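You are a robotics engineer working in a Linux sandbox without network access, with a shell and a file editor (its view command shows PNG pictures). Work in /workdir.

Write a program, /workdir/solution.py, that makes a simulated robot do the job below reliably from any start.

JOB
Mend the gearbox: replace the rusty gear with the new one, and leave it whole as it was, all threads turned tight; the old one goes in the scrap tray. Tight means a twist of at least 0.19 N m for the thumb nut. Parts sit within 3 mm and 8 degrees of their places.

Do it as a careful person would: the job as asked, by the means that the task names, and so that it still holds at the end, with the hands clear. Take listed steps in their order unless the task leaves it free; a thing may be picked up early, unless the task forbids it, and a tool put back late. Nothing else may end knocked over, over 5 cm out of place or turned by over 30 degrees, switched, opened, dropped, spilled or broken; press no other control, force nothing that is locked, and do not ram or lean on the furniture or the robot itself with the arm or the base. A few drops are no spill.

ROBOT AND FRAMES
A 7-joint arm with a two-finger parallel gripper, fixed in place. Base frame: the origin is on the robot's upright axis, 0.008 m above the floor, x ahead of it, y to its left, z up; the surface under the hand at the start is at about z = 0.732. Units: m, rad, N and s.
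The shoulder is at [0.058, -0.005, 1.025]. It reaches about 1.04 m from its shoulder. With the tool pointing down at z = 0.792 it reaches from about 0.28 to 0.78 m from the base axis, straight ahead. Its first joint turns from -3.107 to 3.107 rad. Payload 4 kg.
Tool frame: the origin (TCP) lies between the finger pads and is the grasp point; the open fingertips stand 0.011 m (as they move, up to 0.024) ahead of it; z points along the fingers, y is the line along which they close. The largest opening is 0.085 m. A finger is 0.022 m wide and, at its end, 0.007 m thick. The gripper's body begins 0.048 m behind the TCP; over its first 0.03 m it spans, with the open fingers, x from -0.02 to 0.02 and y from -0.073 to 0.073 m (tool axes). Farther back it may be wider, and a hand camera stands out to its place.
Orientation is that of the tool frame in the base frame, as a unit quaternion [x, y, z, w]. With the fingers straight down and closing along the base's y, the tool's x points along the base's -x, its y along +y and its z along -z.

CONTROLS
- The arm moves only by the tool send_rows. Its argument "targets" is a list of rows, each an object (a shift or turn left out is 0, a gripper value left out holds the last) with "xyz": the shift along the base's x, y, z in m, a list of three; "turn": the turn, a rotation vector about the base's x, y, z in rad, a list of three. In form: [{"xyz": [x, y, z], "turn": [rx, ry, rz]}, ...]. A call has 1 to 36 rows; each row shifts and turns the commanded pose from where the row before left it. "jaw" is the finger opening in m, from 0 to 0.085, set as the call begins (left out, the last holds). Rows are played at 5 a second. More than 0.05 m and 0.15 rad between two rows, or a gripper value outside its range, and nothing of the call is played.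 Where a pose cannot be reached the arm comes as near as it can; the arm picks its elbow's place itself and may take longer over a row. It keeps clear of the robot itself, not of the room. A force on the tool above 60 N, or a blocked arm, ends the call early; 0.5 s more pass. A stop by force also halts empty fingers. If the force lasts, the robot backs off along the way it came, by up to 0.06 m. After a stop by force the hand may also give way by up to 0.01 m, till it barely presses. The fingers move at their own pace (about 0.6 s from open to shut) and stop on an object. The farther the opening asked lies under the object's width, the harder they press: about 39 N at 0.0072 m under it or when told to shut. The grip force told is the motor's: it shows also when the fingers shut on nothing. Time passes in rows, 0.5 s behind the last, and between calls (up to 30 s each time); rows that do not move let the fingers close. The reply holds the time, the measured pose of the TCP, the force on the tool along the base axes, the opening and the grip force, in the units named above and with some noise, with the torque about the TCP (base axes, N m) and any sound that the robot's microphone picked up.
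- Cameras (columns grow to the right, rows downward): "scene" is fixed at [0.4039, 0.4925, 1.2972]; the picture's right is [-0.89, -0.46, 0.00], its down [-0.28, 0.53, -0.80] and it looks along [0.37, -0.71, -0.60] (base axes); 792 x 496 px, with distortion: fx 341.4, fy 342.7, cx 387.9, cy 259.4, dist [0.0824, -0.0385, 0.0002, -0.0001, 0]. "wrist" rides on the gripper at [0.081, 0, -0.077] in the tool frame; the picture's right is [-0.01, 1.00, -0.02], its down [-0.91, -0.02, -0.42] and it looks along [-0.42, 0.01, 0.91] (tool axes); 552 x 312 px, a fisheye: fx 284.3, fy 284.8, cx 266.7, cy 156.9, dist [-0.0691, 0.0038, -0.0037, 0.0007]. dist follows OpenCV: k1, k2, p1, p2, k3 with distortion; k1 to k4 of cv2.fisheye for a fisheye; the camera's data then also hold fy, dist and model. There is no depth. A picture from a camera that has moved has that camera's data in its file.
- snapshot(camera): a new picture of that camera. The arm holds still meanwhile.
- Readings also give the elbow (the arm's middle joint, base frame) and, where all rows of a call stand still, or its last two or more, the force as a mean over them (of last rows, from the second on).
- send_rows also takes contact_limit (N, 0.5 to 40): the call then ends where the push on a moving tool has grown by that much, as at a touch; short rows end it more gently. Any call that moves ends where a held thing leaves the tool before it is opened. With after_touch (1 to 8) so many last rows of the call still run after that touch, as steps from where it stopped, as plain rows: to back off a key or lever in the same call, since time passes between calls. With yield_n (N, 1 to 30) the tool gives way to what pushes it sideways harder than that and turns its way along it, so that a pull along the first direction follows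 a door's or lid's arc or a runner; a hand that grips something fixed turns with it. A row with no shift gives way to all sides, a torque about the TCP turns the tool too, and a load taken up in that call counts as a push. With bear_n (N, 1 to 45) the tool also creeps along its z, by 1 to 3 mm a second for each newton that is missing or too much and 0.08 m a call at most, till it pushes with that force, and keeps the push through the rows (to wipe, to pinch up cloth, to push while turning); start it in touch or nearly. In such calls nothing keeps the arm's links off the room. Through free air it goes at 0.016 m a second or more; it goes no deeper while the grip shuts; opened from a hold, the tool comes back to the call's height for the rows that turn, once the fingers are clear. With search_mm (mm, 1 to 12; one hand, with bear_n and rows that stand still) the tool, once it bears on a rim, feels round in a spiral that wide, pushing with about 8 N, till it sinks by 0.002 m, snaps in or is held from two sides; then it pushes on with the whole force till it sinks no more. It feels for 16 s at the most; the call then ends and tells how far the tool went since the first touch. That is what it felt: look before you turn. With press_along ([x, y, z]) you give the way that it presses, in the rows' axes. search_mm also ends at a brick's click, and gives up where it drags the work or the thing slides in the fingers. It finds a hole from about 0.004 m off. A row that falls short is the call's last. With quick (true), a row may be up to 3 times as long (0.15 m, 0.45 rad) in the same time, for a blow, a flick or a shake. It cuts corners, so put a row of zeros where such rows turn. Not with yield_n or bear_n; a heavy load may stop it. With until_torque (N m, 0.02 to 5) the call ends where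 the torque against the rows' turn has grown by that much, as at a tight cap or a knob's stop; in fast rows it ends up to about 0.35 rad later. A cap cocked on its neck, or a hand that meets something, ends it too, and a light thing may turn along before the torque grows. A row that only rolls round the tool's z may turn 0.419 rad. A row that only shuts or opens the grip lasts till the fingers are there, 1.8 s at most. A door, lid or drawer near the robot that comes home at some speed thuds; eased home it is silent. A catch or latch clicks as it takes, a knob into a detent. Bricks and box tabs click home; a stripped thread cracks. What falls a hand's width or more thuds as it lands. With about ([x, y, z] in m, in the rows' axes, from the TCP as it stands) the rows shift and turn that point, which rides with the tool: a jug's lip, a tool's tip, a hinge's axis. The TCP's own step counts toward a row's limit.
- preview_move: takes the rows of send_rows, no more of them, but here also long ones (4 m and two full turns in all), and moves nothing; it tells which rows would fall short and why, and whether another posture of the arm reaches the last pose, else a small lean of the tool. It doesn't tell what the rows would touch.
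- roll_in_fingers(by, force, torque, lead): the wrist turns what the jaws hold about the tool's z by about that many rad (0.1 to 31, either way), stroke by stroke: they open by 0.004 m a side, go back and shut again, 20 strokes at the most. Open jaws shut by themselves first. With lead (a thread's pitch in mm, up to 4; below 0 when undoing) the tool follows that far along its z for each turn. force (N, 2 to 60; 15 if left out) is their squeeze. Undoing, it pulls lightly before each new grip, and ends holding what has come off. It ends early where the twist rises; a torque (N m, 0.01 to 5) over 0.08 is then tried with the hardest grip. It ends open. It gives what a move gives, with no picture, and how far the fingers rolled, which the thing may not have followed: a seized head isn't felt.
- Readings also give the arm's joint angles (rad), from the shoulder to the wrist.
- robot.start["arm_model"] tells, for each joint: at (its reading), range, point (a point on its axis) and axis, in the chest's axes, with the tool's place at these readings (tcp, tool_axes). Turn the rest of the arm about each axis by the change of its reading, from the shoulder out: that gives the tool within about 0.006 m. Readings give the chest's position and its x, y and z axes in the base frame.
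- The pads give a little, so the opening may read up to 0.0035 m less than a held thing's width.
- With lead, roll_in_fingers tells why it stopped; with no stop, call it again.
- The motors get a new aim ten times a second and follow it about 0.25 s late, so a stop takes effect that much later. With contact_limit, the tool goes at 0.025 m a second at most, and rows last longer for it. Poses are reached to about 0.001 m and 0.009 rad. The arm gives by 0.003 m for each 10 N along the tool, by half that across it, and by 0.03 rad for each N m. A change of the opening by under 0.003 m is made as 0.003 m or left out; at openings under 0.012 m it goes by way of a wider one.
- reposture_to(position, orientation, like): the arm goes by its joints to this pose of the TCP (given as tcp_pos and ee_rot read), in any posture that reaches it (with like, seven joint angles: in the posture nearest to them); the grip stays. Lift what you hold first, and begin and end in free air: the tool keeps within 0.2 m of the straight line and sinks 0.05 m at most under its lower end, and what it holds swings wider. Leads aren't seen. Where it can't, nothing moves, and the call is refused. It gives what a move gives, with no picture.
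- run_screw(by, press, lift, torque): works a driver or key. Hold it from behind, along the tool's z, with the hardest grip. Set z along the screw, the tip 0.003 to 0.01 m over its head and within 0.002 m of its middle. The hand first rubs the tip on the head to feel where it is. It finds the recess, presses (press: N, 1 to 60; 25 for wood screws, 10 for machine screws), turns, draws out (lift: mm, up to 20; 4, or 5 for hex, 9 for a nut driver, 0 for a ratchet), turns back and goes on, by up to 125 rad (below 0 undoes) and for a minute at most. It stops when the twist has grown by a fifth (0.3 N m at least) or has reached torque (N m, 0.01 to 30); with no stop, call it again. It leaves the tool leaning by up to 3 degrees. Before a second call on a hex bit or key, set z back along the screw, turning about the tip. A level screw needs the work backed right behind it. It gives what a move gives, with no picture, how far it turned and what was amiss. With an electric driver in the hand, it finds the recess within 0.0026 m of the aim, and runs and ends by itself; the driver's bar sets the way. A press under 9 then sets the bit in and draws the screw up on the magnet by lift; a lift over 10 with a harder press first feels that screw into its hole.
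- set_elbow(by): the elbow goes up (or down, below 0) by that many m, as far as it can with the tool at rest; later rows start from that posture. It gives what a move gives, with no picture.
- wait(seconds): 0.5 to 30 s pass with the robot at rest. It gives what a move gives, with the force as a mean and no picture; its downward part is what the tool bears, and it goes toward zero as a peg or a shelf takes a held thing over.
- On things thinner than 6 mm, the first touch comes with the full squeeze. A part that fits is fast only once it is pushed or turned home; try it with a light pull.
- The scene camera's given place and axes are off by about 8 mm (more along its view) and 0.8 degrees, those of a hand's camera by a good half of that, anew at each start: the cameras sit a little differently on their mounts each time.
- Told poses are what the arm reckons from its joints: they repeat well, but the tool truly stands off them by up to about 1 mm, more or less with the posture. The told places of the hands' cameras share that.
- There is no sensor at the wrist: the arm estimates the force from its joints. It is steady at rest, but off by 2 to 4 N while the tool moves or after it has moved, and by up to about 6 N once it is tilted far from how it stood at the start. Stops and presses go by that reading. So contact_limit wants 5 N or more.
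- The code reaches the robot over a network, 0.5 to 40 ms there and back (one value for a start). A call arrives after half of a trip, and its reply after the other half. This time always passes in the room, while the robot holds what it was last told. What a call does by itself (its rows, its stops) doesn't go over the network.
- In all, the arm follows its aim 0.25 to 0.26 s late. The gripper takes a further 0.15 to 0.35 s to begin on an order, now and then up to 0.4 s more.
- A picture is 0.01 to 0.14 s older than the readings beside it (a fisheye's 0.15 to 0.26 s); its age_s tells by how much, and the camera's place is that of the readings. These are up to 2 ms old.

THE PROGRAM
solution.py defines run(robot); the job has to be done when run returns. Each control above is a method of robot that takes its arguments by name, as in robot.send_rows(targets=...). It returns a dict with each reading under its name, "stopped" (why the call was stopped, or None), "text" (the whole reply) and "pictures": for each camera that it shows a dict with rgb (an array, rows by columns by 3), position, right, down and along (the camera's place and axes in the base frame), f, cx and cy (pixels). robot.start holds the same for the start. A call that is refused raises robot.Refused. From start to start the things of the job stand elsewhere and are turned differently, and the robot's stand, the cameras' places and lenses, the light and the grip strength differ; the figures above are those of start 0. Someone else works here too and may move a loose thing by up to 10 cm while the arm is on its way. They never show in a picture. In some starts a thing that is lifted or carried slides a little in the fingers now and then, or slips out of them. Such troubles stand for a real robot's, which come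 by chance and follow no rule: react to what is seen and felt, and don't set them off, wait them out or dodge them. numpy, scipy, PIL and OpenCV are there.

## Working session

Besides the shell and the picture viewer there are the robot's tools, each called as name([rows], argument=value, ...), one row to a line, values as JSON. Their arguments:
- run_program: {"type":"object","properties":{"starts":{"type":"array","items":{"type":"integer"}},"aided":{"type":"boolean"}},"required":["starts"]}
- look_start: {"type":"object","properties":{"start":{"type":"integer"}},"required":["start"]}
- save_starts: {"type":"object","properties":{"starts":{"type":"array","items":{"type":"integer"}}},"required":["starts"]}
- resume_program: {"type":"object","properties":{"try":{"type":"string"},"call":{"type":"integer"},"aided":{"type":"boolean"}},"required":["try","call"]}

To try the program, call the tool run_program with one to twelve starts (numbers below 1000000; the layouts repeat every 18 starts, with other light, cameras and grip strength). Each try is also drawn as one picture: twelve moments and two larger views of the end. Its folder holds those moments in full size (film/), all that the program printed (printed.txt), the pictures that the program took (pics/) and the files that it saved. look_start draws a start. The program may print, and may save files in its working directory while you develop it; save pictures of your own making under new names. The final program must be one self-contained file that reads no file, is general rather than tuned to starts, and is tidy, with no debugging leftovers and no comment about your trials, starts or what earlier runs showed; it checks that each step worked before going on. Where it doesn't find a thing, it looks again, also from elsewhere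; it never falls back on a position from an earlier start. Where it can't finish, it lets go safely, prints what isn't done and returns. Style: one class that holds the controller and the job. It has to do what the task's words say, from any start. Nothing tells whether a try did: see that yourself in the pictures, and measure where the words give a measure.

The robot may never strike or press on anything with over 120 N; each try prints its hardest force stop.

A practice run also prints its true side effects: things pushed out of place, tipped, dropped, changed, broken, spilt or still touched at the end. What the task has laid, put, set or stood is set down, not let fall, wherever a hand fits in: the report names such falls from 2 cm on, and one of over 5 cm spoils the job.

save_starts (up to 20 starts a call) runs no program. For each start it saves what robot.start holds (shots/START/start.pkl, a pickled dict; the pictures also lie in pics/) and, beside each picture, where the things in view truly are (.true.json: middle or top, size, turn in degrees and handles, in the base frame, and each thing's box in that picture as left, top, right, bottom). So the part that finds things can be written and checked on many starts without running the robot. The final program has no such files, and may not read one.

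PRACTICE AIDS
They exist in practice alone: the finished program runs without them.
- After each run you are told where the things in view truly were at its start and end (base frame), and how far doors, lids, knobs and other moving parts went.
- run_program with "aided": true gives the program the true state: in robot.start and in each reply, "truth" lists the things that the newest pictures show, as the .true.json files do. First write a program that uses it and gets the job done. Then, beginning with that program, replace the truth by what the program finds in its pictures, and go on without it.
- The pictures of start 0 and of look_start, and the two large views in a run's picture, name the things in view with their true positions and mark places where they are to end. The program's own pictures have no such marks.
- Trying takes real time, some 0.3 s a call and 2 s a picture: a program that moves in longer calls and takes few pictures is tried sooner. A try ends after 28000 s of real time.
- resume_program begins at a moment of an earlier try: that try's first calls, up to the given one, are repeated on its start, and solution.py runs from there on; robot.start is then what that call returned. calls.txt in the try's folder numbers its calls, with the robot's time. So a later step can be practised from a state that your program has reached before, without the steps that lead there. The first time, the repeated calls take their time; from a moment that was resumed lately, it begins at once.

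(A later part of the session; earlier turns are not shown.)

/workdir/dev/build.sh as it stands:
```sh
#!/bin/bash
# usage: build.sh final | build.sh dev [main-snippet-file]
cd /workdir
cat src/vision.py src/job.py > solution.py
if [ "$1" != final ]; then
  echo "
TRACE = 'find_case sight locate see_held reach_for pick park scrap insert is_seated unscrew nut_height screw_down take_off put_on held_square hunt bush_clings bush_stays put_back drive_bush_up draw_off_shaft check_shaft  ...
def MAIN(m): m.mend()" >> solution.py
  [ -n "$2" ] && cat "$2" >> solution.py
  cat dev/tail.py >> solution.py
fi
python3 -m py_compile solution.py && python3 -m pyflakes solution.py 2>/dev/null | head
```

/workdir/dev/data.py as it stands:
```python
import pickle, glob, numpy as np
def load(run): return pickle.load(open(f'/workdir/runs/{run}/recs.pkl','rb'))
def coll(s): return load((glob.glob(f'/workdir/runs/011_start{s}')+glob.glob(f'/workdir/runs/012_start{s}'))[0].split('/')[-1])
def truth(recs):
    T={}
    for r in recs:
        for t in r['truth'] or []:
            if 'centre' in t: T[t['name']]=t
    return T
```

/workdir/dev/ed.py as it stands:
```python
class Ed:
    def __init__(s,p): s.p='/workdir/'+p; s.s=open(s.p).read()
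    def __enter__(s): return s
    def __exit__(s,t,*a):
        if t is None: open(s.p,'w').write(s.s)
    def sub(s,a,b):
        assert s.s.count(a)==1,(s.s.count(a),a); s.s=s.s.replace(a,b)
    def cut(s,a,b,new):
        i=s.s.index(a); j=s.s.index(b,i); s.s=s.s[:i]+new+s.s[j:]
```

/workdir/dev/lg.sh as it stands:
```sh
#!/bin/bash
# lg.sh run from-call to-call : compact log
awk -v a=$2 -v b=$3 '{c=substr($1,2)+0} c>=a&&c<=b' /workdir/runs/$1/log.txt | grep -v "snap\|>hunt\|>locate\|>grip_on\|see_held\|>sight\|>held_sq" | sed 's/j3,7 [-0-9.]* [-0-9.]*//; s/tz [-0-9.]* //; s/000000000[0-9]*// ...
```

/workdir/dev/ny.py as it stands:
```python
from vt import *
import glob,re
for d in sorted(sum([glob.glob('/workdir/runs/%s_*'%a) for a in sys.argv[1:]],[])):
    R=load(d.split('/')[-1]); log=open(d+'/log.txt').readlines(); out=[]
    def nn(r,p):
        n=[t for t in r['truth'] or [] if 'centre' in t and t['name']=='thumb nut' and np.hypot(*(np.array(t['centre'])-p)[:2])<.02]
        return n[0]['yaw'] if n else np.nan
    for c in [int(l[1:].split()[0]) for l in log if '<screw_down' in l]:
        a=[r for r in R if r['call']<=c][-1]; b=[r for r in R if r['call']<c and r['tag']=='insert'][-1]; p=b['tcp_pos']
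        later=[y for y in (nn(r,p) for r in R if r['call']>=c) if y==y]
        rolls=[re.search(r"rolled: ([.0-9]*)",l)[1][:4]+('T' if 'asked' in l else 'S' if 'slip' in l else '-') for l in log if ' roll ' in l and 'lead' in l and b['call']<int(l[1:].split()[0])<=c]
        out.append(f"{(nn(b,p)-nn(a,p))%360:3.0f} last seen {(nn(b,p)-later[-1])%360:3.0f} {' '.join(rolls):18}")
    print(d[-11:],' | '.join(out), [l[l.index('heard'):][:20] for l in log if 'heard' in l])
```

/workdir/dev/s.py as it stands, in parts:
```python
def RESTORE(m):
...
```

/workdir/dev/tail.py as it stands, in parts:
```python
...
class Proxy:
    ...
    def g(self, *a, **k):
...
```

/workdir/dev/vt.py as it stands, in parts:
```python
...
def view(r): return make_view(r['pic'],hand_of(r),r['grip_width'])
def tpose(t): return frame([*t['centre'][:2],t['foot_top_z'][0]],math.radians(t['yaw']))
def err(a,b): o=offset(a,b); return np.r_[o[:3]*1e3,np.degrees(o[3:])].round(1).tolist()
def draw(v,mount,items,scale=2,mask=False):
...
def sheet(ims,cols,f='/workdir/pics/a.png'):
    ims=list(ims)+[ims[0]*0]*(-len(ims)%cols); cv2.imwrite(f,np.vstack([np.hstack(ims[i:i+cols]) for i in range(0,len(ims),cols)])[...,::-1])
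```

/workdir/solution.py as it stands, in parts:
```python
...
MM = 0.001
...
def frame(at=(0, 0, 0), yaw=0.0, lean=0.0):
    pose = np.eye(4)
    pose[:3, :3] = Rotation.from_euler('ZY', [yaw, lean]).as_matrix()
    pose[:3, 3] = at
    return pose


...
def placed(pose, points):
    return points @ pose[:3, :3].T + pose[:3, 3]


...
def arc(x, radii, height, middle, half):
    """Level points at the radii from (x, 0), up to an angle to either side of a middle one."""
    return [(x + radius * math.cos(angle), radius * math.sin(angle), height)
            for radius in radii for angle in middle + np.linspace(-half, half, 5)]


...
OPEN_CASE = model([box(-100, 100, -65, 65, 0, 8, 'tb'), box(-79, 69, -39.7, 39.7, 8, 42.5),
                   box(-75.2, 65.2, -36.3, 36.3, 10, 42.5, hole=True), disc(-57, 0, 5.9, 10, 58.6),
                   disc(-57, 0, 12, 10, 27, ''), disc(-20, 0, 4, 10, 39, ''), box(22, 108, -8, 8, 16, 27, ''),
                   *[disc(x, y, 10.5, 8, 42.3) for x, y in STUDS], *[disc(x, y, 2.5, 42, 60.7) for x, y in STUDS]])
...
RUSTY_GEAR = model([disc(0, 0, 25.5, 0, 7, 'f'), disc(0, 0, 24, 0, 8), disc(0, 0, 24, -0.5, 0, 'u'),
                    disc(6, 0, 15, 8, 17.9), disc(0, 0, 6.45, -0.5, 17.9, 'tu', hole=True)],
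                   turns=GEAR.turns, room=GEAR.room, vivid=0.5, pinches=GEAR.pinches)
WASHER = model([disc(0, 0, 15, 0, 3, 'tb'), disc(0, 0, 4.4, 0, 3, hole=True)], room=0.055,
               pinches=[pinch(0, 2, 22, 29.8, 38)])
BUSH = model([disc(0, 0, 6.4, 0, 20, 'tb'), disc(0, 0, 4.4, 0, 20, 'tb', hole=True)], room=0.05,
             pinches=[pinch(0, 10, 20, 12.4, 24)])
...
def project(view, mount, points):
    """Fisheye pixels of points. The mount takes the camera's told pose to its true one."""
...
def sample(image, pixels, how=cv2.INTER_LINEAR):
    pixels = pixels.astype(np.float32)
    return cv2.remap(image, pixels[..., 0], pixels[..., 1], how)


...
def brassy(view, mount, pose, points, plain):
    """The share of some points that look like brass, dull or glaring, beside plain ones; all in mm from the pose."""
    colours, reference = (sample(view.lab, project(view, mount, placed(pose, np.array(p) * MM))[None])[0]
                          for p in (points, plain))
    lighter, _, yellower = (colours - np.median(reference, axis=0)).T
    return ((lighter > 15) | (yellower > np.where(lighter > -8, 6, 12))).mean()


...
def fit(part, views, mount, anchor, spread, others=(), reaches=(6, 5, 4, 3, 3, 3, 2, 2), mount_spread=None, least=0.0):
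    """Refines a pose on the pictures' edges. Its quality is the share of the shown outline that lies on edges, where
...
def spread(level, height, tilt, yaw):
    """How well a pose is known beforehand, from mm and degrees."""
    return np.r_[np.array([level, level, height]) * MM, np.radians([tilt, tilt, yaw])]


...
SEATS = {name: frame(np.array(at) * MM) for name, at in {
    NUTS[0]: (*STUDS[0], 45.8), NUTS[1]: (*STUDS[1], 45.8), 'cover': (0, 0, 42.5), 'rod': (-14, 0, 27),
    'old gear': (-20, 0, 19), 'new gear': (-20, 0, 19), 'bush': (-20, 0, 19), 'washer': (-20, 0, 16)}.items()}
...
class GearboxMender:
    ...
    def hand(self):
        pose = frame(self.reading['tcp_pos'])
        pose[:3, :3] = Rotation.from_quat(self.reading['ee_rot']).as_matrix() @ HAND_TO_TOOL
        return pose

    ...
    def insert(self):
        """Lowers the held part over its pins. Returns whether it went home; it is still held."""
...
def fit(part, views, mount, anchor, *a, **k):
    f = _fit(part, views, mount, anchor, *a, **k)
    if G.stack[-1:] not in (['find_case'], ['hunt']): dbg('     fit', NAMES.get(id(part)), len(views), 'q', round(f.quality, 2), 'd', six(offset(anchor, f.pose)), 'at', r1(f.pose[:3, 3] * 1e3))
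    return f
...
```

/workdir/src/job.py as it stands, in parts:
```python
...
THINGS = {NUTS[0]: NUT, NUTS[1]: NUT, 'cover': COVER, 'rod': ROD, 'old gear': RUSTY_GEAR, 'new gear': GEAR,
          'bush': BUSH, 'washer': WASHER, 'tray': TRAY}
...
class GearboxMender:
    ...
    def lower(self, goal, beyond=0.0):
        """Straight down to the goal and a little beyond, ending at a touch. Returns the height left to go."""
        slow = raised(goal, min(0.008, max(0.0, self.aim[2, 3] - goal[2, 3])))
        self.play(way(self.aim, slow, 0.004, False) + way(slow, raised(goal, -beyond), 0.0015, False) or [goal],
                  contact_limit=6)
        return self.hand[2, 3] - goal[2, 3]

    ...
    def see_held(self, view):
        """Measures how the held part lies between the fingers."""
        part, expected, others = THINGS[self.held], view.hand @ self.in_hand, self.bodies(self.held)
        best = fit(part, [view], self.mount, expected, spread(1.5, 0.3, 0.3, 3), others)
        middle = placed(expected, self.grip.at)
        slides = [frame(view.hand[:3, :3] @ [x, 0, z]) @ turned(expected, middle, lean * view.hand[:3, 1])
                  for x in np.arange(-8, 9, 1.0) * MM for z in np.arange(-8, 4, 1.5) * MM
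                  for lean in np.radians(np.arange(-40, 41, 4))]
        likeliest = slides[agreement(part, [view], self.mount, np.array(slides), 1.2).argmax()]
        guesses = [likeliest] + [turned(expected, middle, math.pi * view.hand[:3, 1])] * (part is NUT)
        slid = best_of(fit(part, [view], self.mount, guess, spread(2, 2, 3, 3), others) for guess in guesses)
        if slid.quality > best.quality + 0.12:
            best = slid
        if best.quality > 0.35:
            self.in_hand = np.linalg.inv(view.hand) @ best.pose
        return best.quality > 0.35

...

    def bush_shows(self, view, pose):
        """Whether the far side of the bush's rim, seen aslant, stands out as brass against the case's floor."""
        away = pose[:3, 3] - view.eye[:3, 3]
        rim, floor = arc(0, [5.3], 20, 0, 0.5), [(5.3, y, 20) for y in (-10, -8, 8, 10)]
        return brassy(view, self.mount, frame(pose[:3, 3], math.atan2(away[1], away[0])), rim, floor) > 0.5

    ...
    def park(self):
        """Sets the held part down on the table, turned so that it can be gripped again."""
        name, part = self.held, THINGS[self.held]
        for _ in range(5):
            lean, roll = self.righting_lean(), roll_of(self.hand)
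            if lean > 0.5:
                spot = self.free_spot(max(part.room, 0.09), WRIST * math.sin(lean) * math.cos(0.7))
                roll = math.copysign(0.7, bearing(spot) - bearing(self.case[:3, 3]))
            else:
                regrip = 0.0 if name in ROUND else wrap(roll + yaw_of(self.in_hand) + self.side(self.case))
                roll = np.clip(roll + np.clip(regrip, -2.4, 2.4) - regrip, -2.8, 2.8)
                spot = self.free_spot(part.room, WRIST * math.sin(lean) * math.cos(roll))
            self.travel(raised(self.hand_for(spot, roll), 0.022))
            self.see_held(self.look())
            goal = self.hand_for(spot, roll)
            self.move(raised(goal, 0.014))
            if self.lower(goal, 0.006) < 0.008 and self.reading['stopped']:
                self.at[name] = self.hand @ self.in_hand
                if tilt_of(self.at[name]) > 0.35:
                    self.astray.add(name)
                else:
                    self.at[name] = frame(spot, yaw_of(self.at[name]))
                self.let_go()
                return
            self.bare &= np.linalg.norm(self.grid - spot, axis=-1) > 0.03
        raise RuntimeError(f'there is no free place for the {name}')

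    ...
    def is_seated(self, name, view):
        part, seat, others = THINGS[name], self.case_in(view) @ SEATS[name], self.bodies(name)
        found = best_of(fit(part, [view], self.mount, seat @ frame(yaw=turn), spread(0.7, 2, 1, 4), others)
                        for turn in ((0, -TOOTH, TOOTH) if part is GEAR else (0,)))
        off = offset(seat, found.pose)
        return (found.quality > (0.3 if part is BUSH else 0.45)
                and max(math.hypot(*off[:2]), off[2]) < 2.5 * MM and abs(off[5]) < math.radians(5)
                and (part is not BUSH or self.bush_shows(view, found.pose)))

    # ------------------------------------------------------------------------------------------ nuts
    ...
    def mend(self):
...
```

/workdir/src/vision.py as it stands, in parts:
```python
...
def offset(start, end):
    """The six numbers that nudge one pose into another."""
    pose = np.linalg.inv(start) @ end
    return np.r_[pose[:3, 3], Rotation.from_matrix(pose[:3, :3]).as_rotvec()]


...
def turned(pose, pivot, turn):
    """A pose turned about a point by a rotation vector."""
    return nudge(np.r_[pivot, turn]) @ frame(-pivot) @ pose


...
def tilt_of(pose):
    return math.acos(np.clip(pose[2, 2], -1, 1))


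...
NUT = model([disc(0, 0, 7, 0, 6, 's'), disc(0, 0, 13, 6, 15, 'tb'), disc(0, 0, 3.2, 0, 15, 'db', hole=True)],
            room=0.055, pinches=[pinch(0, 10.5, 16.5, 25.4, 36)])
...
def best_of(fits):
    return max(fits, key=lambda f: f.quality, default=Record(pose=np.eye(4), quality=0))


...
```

```bash
cd /workdir/dev && cat > b3.py <<'EOF'
from vt import *
import pickle
sys.path.insert(0,'/workdir')
import solution as S
out,held=pickle.load(open('/tmp/bush.pkl','rb'))
rows=[]
for r in out:
    v=view(r); m=r['mount']
    t=[t for t in r['truth'] if 'bush' in t['name'] and 'centre' in t]
    seat=r['case']@S.SEATS['bush']
    there=bool(t) and np.linalg.norm(np.array(t[0]['centre'])-seat[:3,3]-[0,0,.01])<.004
    others=[(OPEN_CASE,r['case']),(WASHER,r['case']@S.SEATS['washer'])]+([(RUSTY_GEAR,v.hand@r['in_hand'])] if r['held'] else [])
    cf=fit(OPEN_CASE,[v],m,r['case'],spread(1.5,.7,.03,.4),others[1:]+[(BUSH,seat)])
    if cf.quality>.5: seat=cf.pose@S.SEATS['bush']
    f=fit(BUSH,[v],m,seat,spread(.7,2,1,4),others)
    away=f.pose[:3,3]-v.eye[:3,3]; P=frame(f.pose[:3,3],math.atan2(away[1],away[0]))
    col=lambda p: sample(v.lab,project(v,m,placed(P,np.array(p,float)*MM))[None])[0]
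    rim=col(arc(0,[5.3],20,0,.5)); floor=np.median(col([(5.3,y,20) for y in (-10,-8,8,10)]),0)
    b=brassy(v,m,P,arc(0,[5.3],20,0,.5),[(5.3,y,20) for y in (-10,-8,8,10)])
    rows.append((r['id'],r['tag'],there,f.quality,b,np.median(rim,0),floor))
pickle.dump(rows,open('/tmp/rows.pkl','wb'))
pos=sorted([x for x in rows if x[2]],key=lambda x:(x[5]-x[6])[2])
print(len(pos),'min q',np.sort([x[3] for x in pos])[:8].round(2))
for x in pos[:9]+[x for x in pos[9:] if x[4]<1]+[x for x in rows if not x[2]]: print(x[0],x[1][:6],int(x[2]),round(x[3],2),x[4],(x[5]-x[6]).round(),x[6].round())
EOF
time python3 b3.py
```

```text
174 min q [0.57 0.6  0.6  0.65 0.66 0.66 0.67 0.67]
049_start137:31 check_ 1 0.8 0.2 [1. 4. 5.] [93. -6. 11.]
046_start94:33 check_ 1 0.84 1.0 [26. -1.  6.] [73. -2.  1.]
048_start127:31 check_ 1 0.91 1.0 [38. -3.  8.] [56.  3.  1.]
053_start173:36 check_ 1 0.57 0.8 [ 0. -6.  8.] [94.  5.  4.]
043_start77:33 check_ 1 0.77 0.6 [-6.  0. 10.] [92. -2. 12.]
090_start227:28 bush_s 1 0.6 0.4 [-10.   1.  11.] [93. -4. 11.]
043_start78:32 check_ 1 0.67 0.8 [-3. -3. 12.] [100.   0.   0.]
046_start94:32 check_ 1 0.6 0.4 [-4. -2. 12.] [100.   0.  -0.]
050_start145:32 check_ 1 0.91 1.0 [36. -3. 14.] [60. -4. 10.]
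089_start216:30 check_ 1 0.7 0.8 [-9. -3. 14.] [78.  7. -3.]
053_start158:39 check_ 0 0.31 0.0 [-2.  1. -1.] [41.  1. -2.]
053_start158:40 check_ 0 0.4 0.2 [15.  1. -2.] [40.  0. -2.]
053_start158:41 check_ 0 0.3 0.0 [-3.  0. -1.] [49.  1. -2.]
071_start167:215 bush_s 0 0.37 0.0 [ 1.  1. -0.] [73.  0.  1.]
071_start167:218 check_ 0 0.3 0.0 [ 1. -1. -0.] [99.  1. -0.]
071_start167:219 check_ 0 0.17 0.0 [-20.   1.  -0.] [86.  0.  0.]
071_start167:220 check_ 0 0.29 0.0 [-5.  0.  0.] [80.  0.  0.]
085_start167:14 check_ 0 0.28 0.0 [ 1.  0. -0.] [93.  1.  0.]
085_start167:15 check_ 0 0.28 0.0 [-25.   0.   1.] [82.  1. -1.]
085_start167:16 check_ 0 0.29 0.0 [-2.  0. -0.] [75.  0. -0.]
087_start167:13 check_ 0 0.32 0.0 [ 0. -0. -0.] [98.  1. -0.]
087_start167:14 check_ 0 0.26 0.0 [-17.   1.  -0.] [84.  0.  0.]
087_start167:15 check_ 0 0.24 0.0 [-4. -0. -0.] [76.  0.  0.]
088_start164:16 check_ 0 0.26 0.0 [ 1. -0.  0.] [83.  9. -6.]
088_start164:17 check_ 0 0.3 0.0 [-5. -0.  0.] [61.  7. -4.]
088_start164:18 check_ 0 0.26 0.0 [-1.  0. -0.] [74.  8. -5.]
090_start227:60 check_ 0 0.4 0.0 [ 1.  1. -3.] [90. -4. 11.]
090_start227:61 check_ 0 0.37 0.4 [15. -0.  0.] [73. -4.  9.]
090_start227:62 check_ 0 0.23 0.0 [-5.  1.  1.] [68. -3.  9.]
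real	0m9.875s
user	0m10.049s
sys	0m0.120s
```

```bash
cd /workdir/dev && cat > b4.py <<'EOF'
from vt import *
import pickle
out,held=pickle.load(open('/tmp/bush.pkl','rb'))
ims=[]
for r in held:
    v=view(r); m=r['mount']
    t=[t for t in r['truth'] if 'bush' in t['name'] and 'centre' in t]
    if not t: continue
    t=t[0]; tp=frame(np.array(t['centre'])-[0,0,.01])
    ex=v.hand@r['in_hand']
    f=fit(BUSH,[v],m,ex,spread(1.5,.3,.3,3)); g=fit(BUSH,[v],m,tp,spread(1.5,.3,3,3)); h=fit(BUSH,[v],m,tp,spread(2,2,3,3))
    print(r['id'],t['tilt'],t.get('size'),'exp',err(tp,ex)[:3],'| fit',round(f.quality,2),err(tp,f.pose)[:3],'| true',round(g.quality,2),'| free',round(h.quality,2),err(tp,h.pose)[:3])
    if r['id'][-3:] in (':18',':21',':65',':66'):
        im=draw(v,m,[(BUSH,f.pose)],6); p=(project(v,m,placed(f.pose,np.array([[0,0,.01]])))[0]*6).astype(int)
        ims.append(im[p[1]-220:p[1]+220,p[0]-170:p[0]+170])
sheet(ims,4)
EOF
python3 b4.py
```

```text
053_start158:193 2 [0.013, 0.013, 0.02] exp [-0.6, -0.2, 0.3] | fit 0.94 [0.1, -1.2, 0.3] | true 0.95 | free 0.97 [0.0, -0.8, -0.2]
053_start158:200 0 [0.013, 0.013, 0.02] exp [-1.5, -0.6, -0.7] | fit 0.83 [-0.9, -1.3, -0.7] | true 0.73 | free 0.7 [-0.6, -1.3, -0.3]
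053_start158:201 0 [0.013, 0.013, 0.02] exp [-0.6, -1.1, -0.8] | fit 0.8 [-0.4, -1.1, -0.9] | true 0.73 | free 0.7 [-0.5, -1.2, -0.7]
087_start167:18 4 [0.013, 0.013, 0.02] exp [1.5, 1.3, -0.3] | fit 0.57 [2.5, 1.7, -0.2] | true 0.74 | free 0.88 [0.5, 0.8, -1.3]
087_start167:19 6 [0.013, 0.013, 0.02] exp [-0.8, 0.3, -0.5] | fit 0.48 [-0.5, -0.3, -0.6] | true 0.9 | free 0.9 [-1.1, -0.1, 0.1]
087_start167:23 0 [0.013, 0.013, 0.02] exp [-0.2, 1.3, 0.9] | fit 0.73 [-0.5, 0.8, 0.9] | true 0.9 | free 0.84 [-0.8, 0.4, 0.3]
087_start167:24 0 [0.013, 0.013, 0.02] exp [-0.0, 0.8, 0.6] | fit 0.7 [0.4, 0.9, 0.5] | true 0.77 | free 0.77 [-0.2, 0.5, -0.3]
088_start164:21 1 [0.013, 0.013, 0.02] exp [-0.3, -0.3, -1.8] | fit 0.77 [-0.6, -0.4, -1.8] | true 0.8 | free 0.81 [0.1, -0.7, -0.5]
088_start164:22 1 [0.013, 0.013, 0.02] exp [-0.5, -0.5, -1.1] | fit 0.83 [-0.7, -0.9, -1.2] | true 0.84 | free 0.84 [-0.5, -0.9, -0.5]
088_start164:28 0 [0.013, 0.013, 0.02] exp [1.0, -0.6, 0.8] | fit 0.72 [1.5, -0.4, 0.7] | true 0.76 | free 0.76 [0.0, -0.6, -0.8]
088_start164:29 0 [0.013, 0.013, 0.02] exp [0.9, -0.1, 0.8] | fit 0.7 [1.2, -0.6, 0.8] | true 0.77 | free 0.75 [-0.3, -0.8, -0.6]
090_start227:65 3 [0.013, 0.013, 0.02] exp [0.3, -0.1, -1.1] | fit 0.66 [-0.5, -0.8, -1.1] | true 0.86 | free 0.83 [-0.7, -1.1, -0.2]
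090_start227:66 2 [0.013, 0.013, 0.02] exp [-3.6, -2.2, -6.0] | fit 0.89 [-4.1, -2.2, -6.0] | true 0.77 | free 0.77 [-0.7, -1.1, -0.0]
090_start227:67 2 [0.013, 0.013, 0.02] exp [-4.6, -1.7, -6.2] | fit 0.82 [-4.2, -1.5, -6.2] | true 0.75 | free 0.77 [-0.9, -1.1, -0.4]
090_start227:68 2 [0.013, 0.013, 0.02] exp [-4.4, -0.3, -5.4] | fit 0.85 [-4.2, -0.4, -5.4] | true 0.86 | free 0.83 [-0.9, -1.0, 0.3]
090_start227:69 2 [0.013, 0.013, 0.02] exp [-3.8, -3.1, -5.6] | fit 0.82 [-4.0, -3.3, -5.5] | true 0.84 | free 0.81 [-0.9, -1.8, 0.3]
090_start227:70 2 [0.013, 0.013, 0.02] exp [-3.7, -2.4, -6.2] | fit 0.86 [-3.7, -2.5, -6.2] | true 0.74 | free 0.71 [-0.5, -1.3, -0.4]
090_start227:71 2 [0.013, 0.013, 0.02] exp [-5.1, -0.5, -5.7] | fit 0.92 [-5.0, -0.3, -5.7] | true 0.86 | free 0.86 [-1.7, -0.5, 0.1]
090_start227:72 1 [0.013, 0.013, 0.02] exp [-4.4, 0.1, -5.4] | fit 0.84 [-4.5, 0.0, -5.4] | true 0.79 | free 0.77 [-1.4, -1.0, 0.1]
090_start227:73 2 [0.013, 0.013, 0.02] exp [-4.0, -0.0, -5.4] | fit 0.89 [-3.8, -0.1, -5.4] | true 0.83 | free 0.83 [-0.7, -0.7, -0.1]
090_start227:74 2 [0.013, 0.013, 0.02] exp [-3.0, -3.1, -6.2] | fit 0.86 [-3.3, -2.9, -6.2] | true 0.79 | free 0.79 [-0.5, -0.8, -0.3]
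```

View /workdir/pics/a.png

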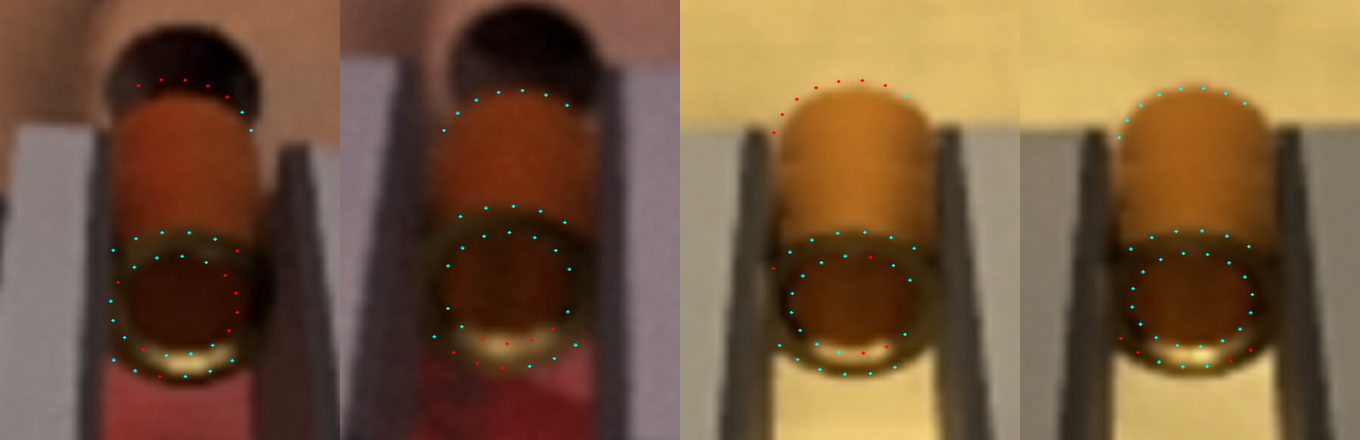

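```bash
cd /workdir && dev/lg.sh 090_start227 118 125 130 | grep -v "OPEN"; echo; dev/lg.sh 090_start227 146 156 130 | grep -v "OPEN"; dev/lg.sh 090_start227 157 201 130 | grep send | awk 'NR%2==0'; grep '^\[20[01] ' runs/090_start227/log.txt | grep send | cut -c100-170
```

```text
118 send 16 {'jaw': 0.038} p [682.4,120.8,818.8] e [0.1,-0.3,-0.2] f [1.6,0.8,2.3] w 0.0384 
119 fit RUSTY 1 q 0.79 d [-0.1,0.1,0.0,-0.0,-0.0,13.6] at [684.7,125.9,757.4]
120 send 5 p [683.1,119.9,810.7] e [-0.1,-0.2,-0.2] f [1.3,0.7,1.9] w 0.0384 
121 send 9 {'cl': 6} p [683.9,119.8,790.8] e [0.7,-0.3,-0.1] f [2.1,1.1,2.4] w 0.0384 
122 send 1 {'jaw': 0.0} p [683.7,119.8,790.6] e [0.5,-0.3,-0.3] f [1.6,1.3,2.8] w 0.0301 
122 >draw_off_shaft [] old gear
122 >lift [] old gear
123 send 6 {'cl': 9} p [682.8,119.4,801.7] e [-0.4,-0.7,-0.3] f [1.7,0.9,-1.1] w 0.0301 
123 <lift True
123 >bush_clings [] old gear
124 fit RUSTY 1 q 0.71 d [-2.0,0.8,1.2,-0.2,5.0,-0.3] at [684.3,122.6,765.2]
124 in hand [-0.1,0.8,0.1,-0.0,-0.1,0.8]
124 [([0.684,0.126,0.779],0)]
124 <bush_clings True
125 send 24 p [682.9,119.4,802.2] e [-0.3,-0.7,0.2] f [1.6,0.9,-0.8] w 0.0301 
125 >bush_clings [] old gear

146 >discard_old_gear [] 
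146 >pick ['old gear'] 
146 >reach_for ['old gear'] 
147 send 9 {'jaw': 0.038} p [682.2,120.7,818.8] e [-0.2,-0.1,-0.2] f [0.6,1.3,2.2] w 0.0376 
148 fit RUSTY 1 q 0.68 d [-0.1,0.3,-0.0,-0.0,0.0,17.6] at [684.8,126.0,757.7]
149 send 5 p [683.4,120.4,811.5] e [-0.0,0.3,0.3] f [1.6,0.6,2.1] w 0.0376 
150 send 10 {'cl': 6} p [684.0,120.1,791.7] e [0.6,0.0,0.5] f [1.7,-0.1,1.0] w 0.0376 
151 send 1 {'jaw': 0.0} p [683.2,120.0,791.4] e [-0.2,-0.1,0.2] f [2.2,-0.2,0.9] w 0.0301 
151 >draw_off_shaft [] old gear
151 >lift [] old gear
152 send 6 {'cl': 9} p [682.7,119.9,802.1] e [-0.7,-0.2,0.1] f [3.1,0.6,-3.1] w 0.0301 
152 <lift True
152 >bush_clings [] old gear
153 fit RUSTY 1 q 0.62 d [-1.9,0.4,-0.0,-0.8,3.9,-1.0] at [683.3,120.9,762.4]
153 in hand [-0.0,0.4,-0.5,-0.0,-0.0,1.1]
153 [([0.684,0.126,0.778],0)]
153 <bush_clings True
154 send 24 p [682.8,120.0,801.9] e [-0.6,-0.1,-0.1] f [2.9,0.8,-3.3] w 0.0301 
154 >bush_clings [] old gear
155 fit RUSTY 1 q 0.49 d [-0.5,1.3,1.0,2.2,0.0,-0.1] at [684.6,120.5,764.7]
155 in hand [0.1,0.4,-0.7,-0.0,0.2,1.8]
155 [([0.684,0.126,0.778],0)]
155 <bush_clings True
156 send 24 p [683.5,120.0,802.3] e [0.1,-0.1,0.3] f [1.8,0.8,-1.8] w 0.0301 
156 >bush_clings [] old gear
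160 send 24 p [683.5,120.3,802.7] e [0.1,0.2,0.7] f [0.9,0.0,-1.3] w 0.0301 
164 send 24 p [683.5,120.2,802.6] e [0.1,0.1,0.6] f [0.7,0.2,-1.4] w 0.0301 
168 send 24 p [683.6,120.0,802.5] e [0.4,0.4,0.5] f [0.9,0.2,-1.4] w 0.0301 
172 send 24 p [683.6,120.2,802.6] e [0.6,-0.1,0.6] f [1.2,0.3,-0.9] w 0.0301 
176 send 24 p [683.7,120.2,802.3] e [0.1,-0.4,0.3] f [-0.4,-0.7,-0.9] w 0.0301 
180 send 24 p [683.9,120.0,802.0] e [-0.5,0.1,-0.0] f [-3.5,0.6,-0.2] w 0.0301 
184 send 24 p [683.8,119.7,802.4] e [0.5,0.6,0.4] f [-1.6,1.3,-0.6] w 0.0301 
188 send 24 p [683.8,120.2,802.6] e [1.4,0.1,0.6] f [-0.1,-1.3,-1.7] w 0.0301 
192 send 24 p [683.7,120.7,802.4] e [0.3,-0.9,0.4] f [-1.7,-2.4,-1.4] w 0.0301 
196 send 24 p [684.0,120.4,802.4] e [-0.9,0.1,0.4] f [-5.3,-1.3,-0.9] w 0.0301 
200 send 24 p [683.9,120.3,802.5] e [0.1,1.7,0.5] f [-2.5,1.1,-1.8] w 0.0301 
w 0.0301 j3,7 -0.12 1.086 
w 0.0301 j3,7 -0.124 1.087 
```

```bash
cd /workdir && cp src/job.py /tmp/job_before.py && cat > /tmp/e3.py <<'EOF'
import sys; sys.path.insert(0,'dev')
from ed import Ed
with Ed('src/job.py') as e:
    e.sub('''        guesses = [likeliest] + [turned(expected, middle, math.pi * view.hand[:3, 1])] * (part is NUT)
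        slid = best_of(fit(part, [view], self.mount, guess, spread(2, 2, 3, 3), others) for guess in guesses)
''','''        guesses = [expected, likeliest] + [turned(expected, middle, math.pi * view.hand[:3, 1])] * (part is NUT)
        slid = max((fit(part, [view], self.mount, guess, spread(2, 2, 3, 3), others) for guess in guesses),
                   key=lambda f: f.quality - 0.02 * np.linalg.norm(placed(f.pose, self.grip.at) - middle) / MM)
''')
    e.sub('''    def bush_shows(self, view, pose):
        """Whether the far side of the bush's rim, seen aslant, stands out as brass against the case's floor."""
''','''    def brassy_rim(self, view, pose):
        """The share of the far side of the bush's rim, seen aslant, that stands out against the case's floor."""
''')
    e.sub('''rim, floor) > 0.5''','''rim, floor)''')
    e.sub('''        return (found.quality > (0.3 if part is BUSH else 0.45)
                and max(math.hypot(*off[:2]), off[2]) < 2.5 * MM and abs(off[5]) < math.radians(5)
                and (part is not BUSH or self.bush_shows(view, found.pose)))
''','''        if part is BUSH:        # the bare shaft has much the same outline
            found.quality += 0.4 * (self.brassy_rim(view, found.pose) - 0.5)
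        return found.quality > 0.45 and max(math.hypot(*off[:2]), off[2]) < 2.5 * MM and abs(off[5]) < math.radians(5)
''')
    e.sub('''self.lower(goal, 0.006) < 0.008''','''self.lower(goal, 0.012) < 0.008''')
EOF
python3 /tmp/e3.py; dev/build.sh final; cp solution.py /tmp/new_sol.py; cat src/vision.py /tmp/job_before.py > /tmp/old_sol.py
cat > dev/sh2.py <<'EOF'
from vt import *
import glob
sys.path.insert(0,'/tmp'); import new_sol,old_sol
n=0
for d in sorted(sum([glob.glob('/workdir/runs/%s_*'%a) for a in sys.argv[1:]],[])):
    R=load(d.split('/')[-1])
    for i,r in enumerate(R):
        if not r['held'] or r['tag'] not in ('park','insert','scrap'): continue
        res=[]
        for S in (old_sol,new_sol):
            m=S.GearboxMender(Record(start=r)); m.mount,m.case,m.at,m.fitted,m.held,m.in_hand=r['mount'],r['case'],r['at'],r['fitted'],r['held'],r['in_hand']
            m.grip=S.THINGS[m.held].pinches[0]
            v=view(r); m.see_held(v); res.append(v.hand@m.in_hand)
        n+=1; o=offset(*res)
        if abs(o[:3]).max()>.0007 or abs(o[3:5]).max()>.02:
            key={'old gear':'rusty gear','new gear':'gear','rod':'connecting rod','cover':'gear case cover','bush':'gear bush'}.get(m.held,'thumb nut')
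            part=S.THINGS[m.held]; mid=(part.hull.max(0)+part.hull.min(0))/2
            ts=[t for t in r['truth'] if t['name']==key and 'centre' in t]
            if not ts: continue
            t=min(ts,key=lambda t:np.linalg.norm(t['centre']-res[0][:3,3]))
            print(d[-12:],i,m.held,r['tag'],t['tilt'],*[(((placed(p,mid)-t['centre'])*1e3).round(1).tolist(),round(math.degrees(tilt_of(p)))) for p in res],flush=True)
print(n)
EOF
cd dev; (timeout 500 python3 sh2.py 089 > /tmp/o1 2>&1 & timeout 500 python3 sh2.py 090 > /tmp/o2 2>&1; wait); cat /tmp/o1 /tmp/o2
```

```text
089_start212 51 rod insert 4 ([-2.0, 0.2, -0.4], 0) ([-1.8, 0.2, -1.5], 3)
089_start212 52 rod insert 4 ([-1.8, 0.3, -2.9], 3) ([-1.0, 0.7, -2.0], 3)
089_start219 17 second nut park 0 ([-0.8, 2.4, 2.5], 2) ([-0.1, 1.6, 1.4], 0)
156
090_start223 56 rod insert 0 ([-0.1, 0.4, -0.2], 0) ([-0.0, -0.5, -1.0], 0)
090_start223 76 second nut insert 0 ([1.3, 0.1, 1.4], 3) ([0.5, 0.2, 0.6], 2)
090_start226 17 second nut park 0 ([-0.1, -0.3, -0.8], 0) ([-0.7, 0.3, 0.8], 1)
090_start227 65 bush park 3 ([-4.1, -0.7, -6.1], 1) ([-0.6, -0.9, -0.8], 2)
159
```

```bash
cd /workdir && cat dev/restore.py dev/rcol.py dev/rold.py dev/rnut.py; tail -12 dev/s.py | cut -c1-200; sed -n '219,224p' runs/090_start227/calls.txt | cut -c1-100
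```

```text
"""usage: restore.py run call -> prints a snippet that restores the program's state at that call"""
import sys,pickle,numpy as np
R=pickle.load(open(f'/workdir/runs/{sys.argv[1]}/recs.pkl','rb')); call=int(sys.argv[2])
r=[r for r in R if r['call']>call][0]
a=lambda x:'np.array(%r)'%(np.round(x,7).tolist(),)
print('def RESTORE(m):')
print('    m.case=%s; m.mount=%s; m.table=m.case[2,3]; m.fitted=%r'%(a(r['case']),a(r['mount']),r['fitted']))
print('    m.at={%s}'%', '.join('%r:%s'%(k,a(v)) for k,v in r['at'].items()))
print('    m.grid=level_grid(m.case[:3,3],.45,.005); m.bare=(m.grid[...,0]>.33)&(m.grid[...,0]<m.case[0,3]+.03)&(abs(m.grid[...,1]-m.case[1,3])<.22)')
print('    G.calls=%d'%call)
if r['held'] and len(sys.argv)>3: print('    m.held=%r; m.in_hand=%s; m.grip=THINGS[m.held].pinches[0]'%(r['held'],a(r['in_hand'])))
from vt import *
R=load(sys.argv[1])
k=[i for i in range(len(R)) if 'new gear' in R[i]['at']][0]
v=view(R[k]); p=R[k+1]['at']['new gear']; m=R[k]['mount']
c=sample(v.rgb,project(v,m,placed(p,GEAR.core[visible(GEAR,v,m,p,[])]))[None])
print("    m.colours['new gear']=m.colours[NUTS[0]]=np.array(%r,np.float32)"%(c.astype(float).round(3).tolist(),))
g,b=bare_table([view(r) for r in R[:6]],m,R[k]['case'][:3,3],.45,.005)
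print("    m.grid=level_grid(np.array(%r),.45,.005); m.bare=np.unpackbits(np.frombuffer(bytes.fromhex(%r),np.uint8))[:%d].reshape(%r)>0"%(R[k]['case'][:3,3].tolist(),np.packbits(b).tobytes().hex(),b.size,b.shape))
from vt import *
R=load(sys.argv[1]); r=R[int(sys.argv[2])]
v=view(r); p=r['case']@frame((-0.02,0,0.019)); m=r['mount']
c=sample(v.rgb,project(v,m,placed(p,RUSTY_GEAR.core[visible(RUSTY_GEAR,v,m,p,[(OPEN_CASE,r['case'])])]))[None])
print("    m.colours['old gear']=np.array(%r,np.float32)"%(c.astype(float).round(3).tolist(),))
from vt import *
R=load(sys.argv[1]); r=[r for r in R if r['tag']=='reach_for'][0]
v=view(r); p=r['case']@frame((-0.04,-0.05,0.0458)); m=r['mount']
c=sample(v.rgb,project(v,m,placed(p,NUT.core[visible(NUT,v,m,p,[(SHUT_CASE,r['case'])])]))[None])
print("    m.colours[NUTS[0]]=np.array(%r,np.float32)"%(c.astype(float).round(3).tolist(),))
    print('pick', m.pick('bush'), W(m))
    if not m.held: return
    for k in range(2):
        r = m.put_on('bush'); print(r, W(m))
        if r: break
def MAIN(m):
    seated = ARM(m)
    m.put_back(); print('put back', m.put_backs, W(m))
    QUICK(m); REST(m)
def MAIN(m):
    RESTORE(m); m.astray.add('old gear')
    QUICK(m); REST(m)
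219 607.0 s snapshot
220 614.0 s send_rows
221 614.0 s snapshot
222 619.4 s send_rows
223 619.4 s snapshot
224 623.4 s send_rows
```

```bash
cd /workdir && python3 dev/restore.py 090_start227 221 > dev/r.py; (cd dev; python3 rcol.py 090_start227; python3 rold.py 090_start227 25; python3 rnut.py 090_start227) >> dev/r.py; cat dev/r.py - > dev/s.py <<'EOF'
def MAIN(m):
    RESTORE(m); m.bush_rise = 0.01
    steps = list(m.steps())[8:]
    m.steps = lambda: steps
    m.mend()
EOF
dev/build.sh dev dev/s.py; grep -c . dev/s.py
```

```text
14
```

resume_program(try="090_start227", call=221, aided=true)

```text
start 227: the program ran to its end; ended at 1213 s after 231 calls; force stops 0; side effects: none; picture: runs/091_start227/film.png
truly, at the start (base frame, m): gear case middle [0.679, 0.107, 0.769], turned -104.0 degrees; gear middle [0.739, 0.332, 0.757], turned 54.0 degrees; drive pinion middle [0.693, 0.162, 0.778], turned -104.0 degrees; drive slider middle [0.664, 0.044, 0.766], turned -104.0 degrees; gear case cover middle [0.68, 0.112, 0.79], turned -104.0 degrees; thumb nut middle [0.64, 0.158, 0.792], turned -104.0 degrees; thumb nut middle [0.718, 0.056, 0.792], turned -104.0 degrees; scrap tray top [0.68, -0.14, 0.743], turned -86.0 degrees
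truly, at the end (base frame, m): gear case middle [0.679, 0.107, 0.769], turned -104.0 degrees; drive pinion middle [0.693, 0.162, 0.778], turned -104.0 degrees; drive slider middle [0.664, 0.045, 0.766], turned -104.0 degrees; slider wiper middle [0.663, 0.043, 0.773], turned -104.0 degrees; gear case cover middle [0.679, 0.113, 0.79], turned -104.0 degrees; thumb nut middle [0.64, 0.158, 0.792], turned 87.0 degrees; thumb nut middle [0.718, 0.056, 0.792], turned 81.0 degrees; rusty gear middle [0.681, -0.138, 0.752], turned -128.0 degrees; scrap tray top [0.68, -0.14, 0.743], turned -86.0 degrees; scrap tray middle [0.68, -0.14, 0.751], turned -86.0 degrees; gearbox leaflet middle [0.932, 0.109, 0.871], turned -97.0 degrees; gear board middle [0.726, 0.426, 0.747], turned -96.0 degrees
The gearbox is mended.
sim 1213.4 real 1166 calls 452
```

```bash
cd /workdir/dev && cat > inner.py <<'EOF'
from vt import *
import glob
for d in sorted(sum([glob.glob('/workdir/runs/%s_*'%a) for a in sys.argv[1:]],[])):
    R=load(d.split('/')[-1]); last={}
    for r in R:
        for t in r['truth'] or []:
            if 'centre' in t and 'yaw' in t: last[t['name']]=t
    c=tpose(last['gear case']); s=[]
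    for n,nom in (('thrust washer',(-20,0,17.5)),('gear bush',(-20,0,29)),('gear',(-20,0,28)),('connecting rod',(3.3,0,31)),('gear case cover',(-5,0,52))):
        t=last[n]; p=placed(np.linalg.inv(c),np.array(t['centre']))*1e3-nom
        s.append(f"{n.split()[-1]} {np.linalg.norm(p):.1f}/{t['tilt']}"+('' if n.split()[-1] in('washer','bush') else f"/{(t['yaw']-last['gear case']['yaw']+180)%360-180:.0f}"))
    print(d[-12:],*s)
EOF
python3 inner.py 089 090 091; python3 ny.py 091; cd ..; dev/build.sh final; awk 'length>120' solution.py; cmp solution.py /tmp/new_sol.py
```

```text
089_start164 washer 1.0/0 bush 0.6/0 gear 0.9/0/1 rod 1.0/0/0 cover 1.1/0/-1
089_start174 washer 0.9/0 bush 0.3/0 gear 1.1/0/-1 rod 0.7/0/0 cover 1.0/0/0
089_start212 washer 0.7/0 bush 1.0/0 gear 1.0/0/0 rod 1.1/0/0 cover 1.1/0/0
089_start213 washer 1.0/0 bush 0.9/0 gear 1.4/0/0 rod 1.5/0/0 cover 1.2/0/0
089_start214 washer 0.8/0 bush 0.6/0 gear 1.4/0/0 rod 1.4/0/0 cover 1.1/0/0
089_start215 washer 0.6/0 bush 1.1/0 gear 1.1/0/0 rod 0.6/0/1 cover 0.7/0/0
089_start216 washer 0.8/0 bush 1.2/0 gear 0.6/0/0 rod 1.3/0/0 cover 1.0/0/0
089_start217 washer 0.8/0 bush 0.6/0 gear 0.6/0/1 rod 1.1/0/0 cover 0.9/0/0
089_start218 washer 1.0/0 bush 0.6/0 gear 0.6/0/0 rod 1.0/0/0 cover 1.3/0/0
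089_start219 washer 0.8/0 bush 0.7/0 gear 0.8/0/0 rod 0.7/0/1 cover 1.4/0/0
089_start220 washer 0.6/0 bush 0.3/0 gear 0.3/0/0 rod 0.2/0/-1 cover 0.8/0/0
089_start221 washer 0.6/0 bush 0.4/0 gear 0.9/0/0 rod 1.0/0/-1 cover 1.0/0/0
090_start214 washer 0.8/0 bush 0.6/0 gear 0.6/0/0 rod 1.4/0/0 cover 1.1/0/0
090_start222 washer 0.6/0 bush 1.1/0 gear 0.3/0/0 rod 1.3/0/0 cover 1.2/0/0
090_start223 washer 1.1/0 bush 0.3/0 gear 1.0/0/0 rod 0.7/0/-1 cover 0.2/0/0
090_start224 washer 0.7/0 bush 0.5/0 gear 0.5/0/0 rod 1.9/0/0 cover 1.2/0/0
090_start225 washer 1.4/0 bush 1.3/0 gear 1.3/0/0 rod 1.0/0/0 cover 1.7/0/0
090_start226 washer 0.6/0 bush 0.3/0 gear 0.3/0/1 rod 0.3/0/0 cover 1.0/0/0
090_start227 washer 0.7/0 bush 298.3/2 gear 213.1/0/158 rod 201.6/0/-10 cover 224.3/0/21
090_start228 washer 0.6/0 bush 0.3/0 gear 0.3/0/-1 rod 0.7/0/-1 cover 1.1/0/1
090_start229 washer 0.8/0 bush 0.6/0 gear 0.6/0/0 rod 1.3/0/1 cover 1.0/0/0
090_start230 washer 0.7/0 bush 1.0/0 gear 1.0/0/0 rod 1.1/0/0 cover 1.1/0/0
090_start231 washer 1.0/0 bush 0.9/0 gear 0.9/0/0 rod 0.2/0/0 cover 1.4/0/1
090_start232 washer 0.8/0 bush 0.6/0 gear 1.4/0/0 rod 1.4/0/0 cover 1.1/0/0
091_start227 washer 0.7/0 bush 0.6/0 gear 0.6/0/0 rod 1.4/0/0 cover 1.9/0/0
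91_start227  24 last seen  24 3.36T              |  23 last seen  23 3.56T              []
```

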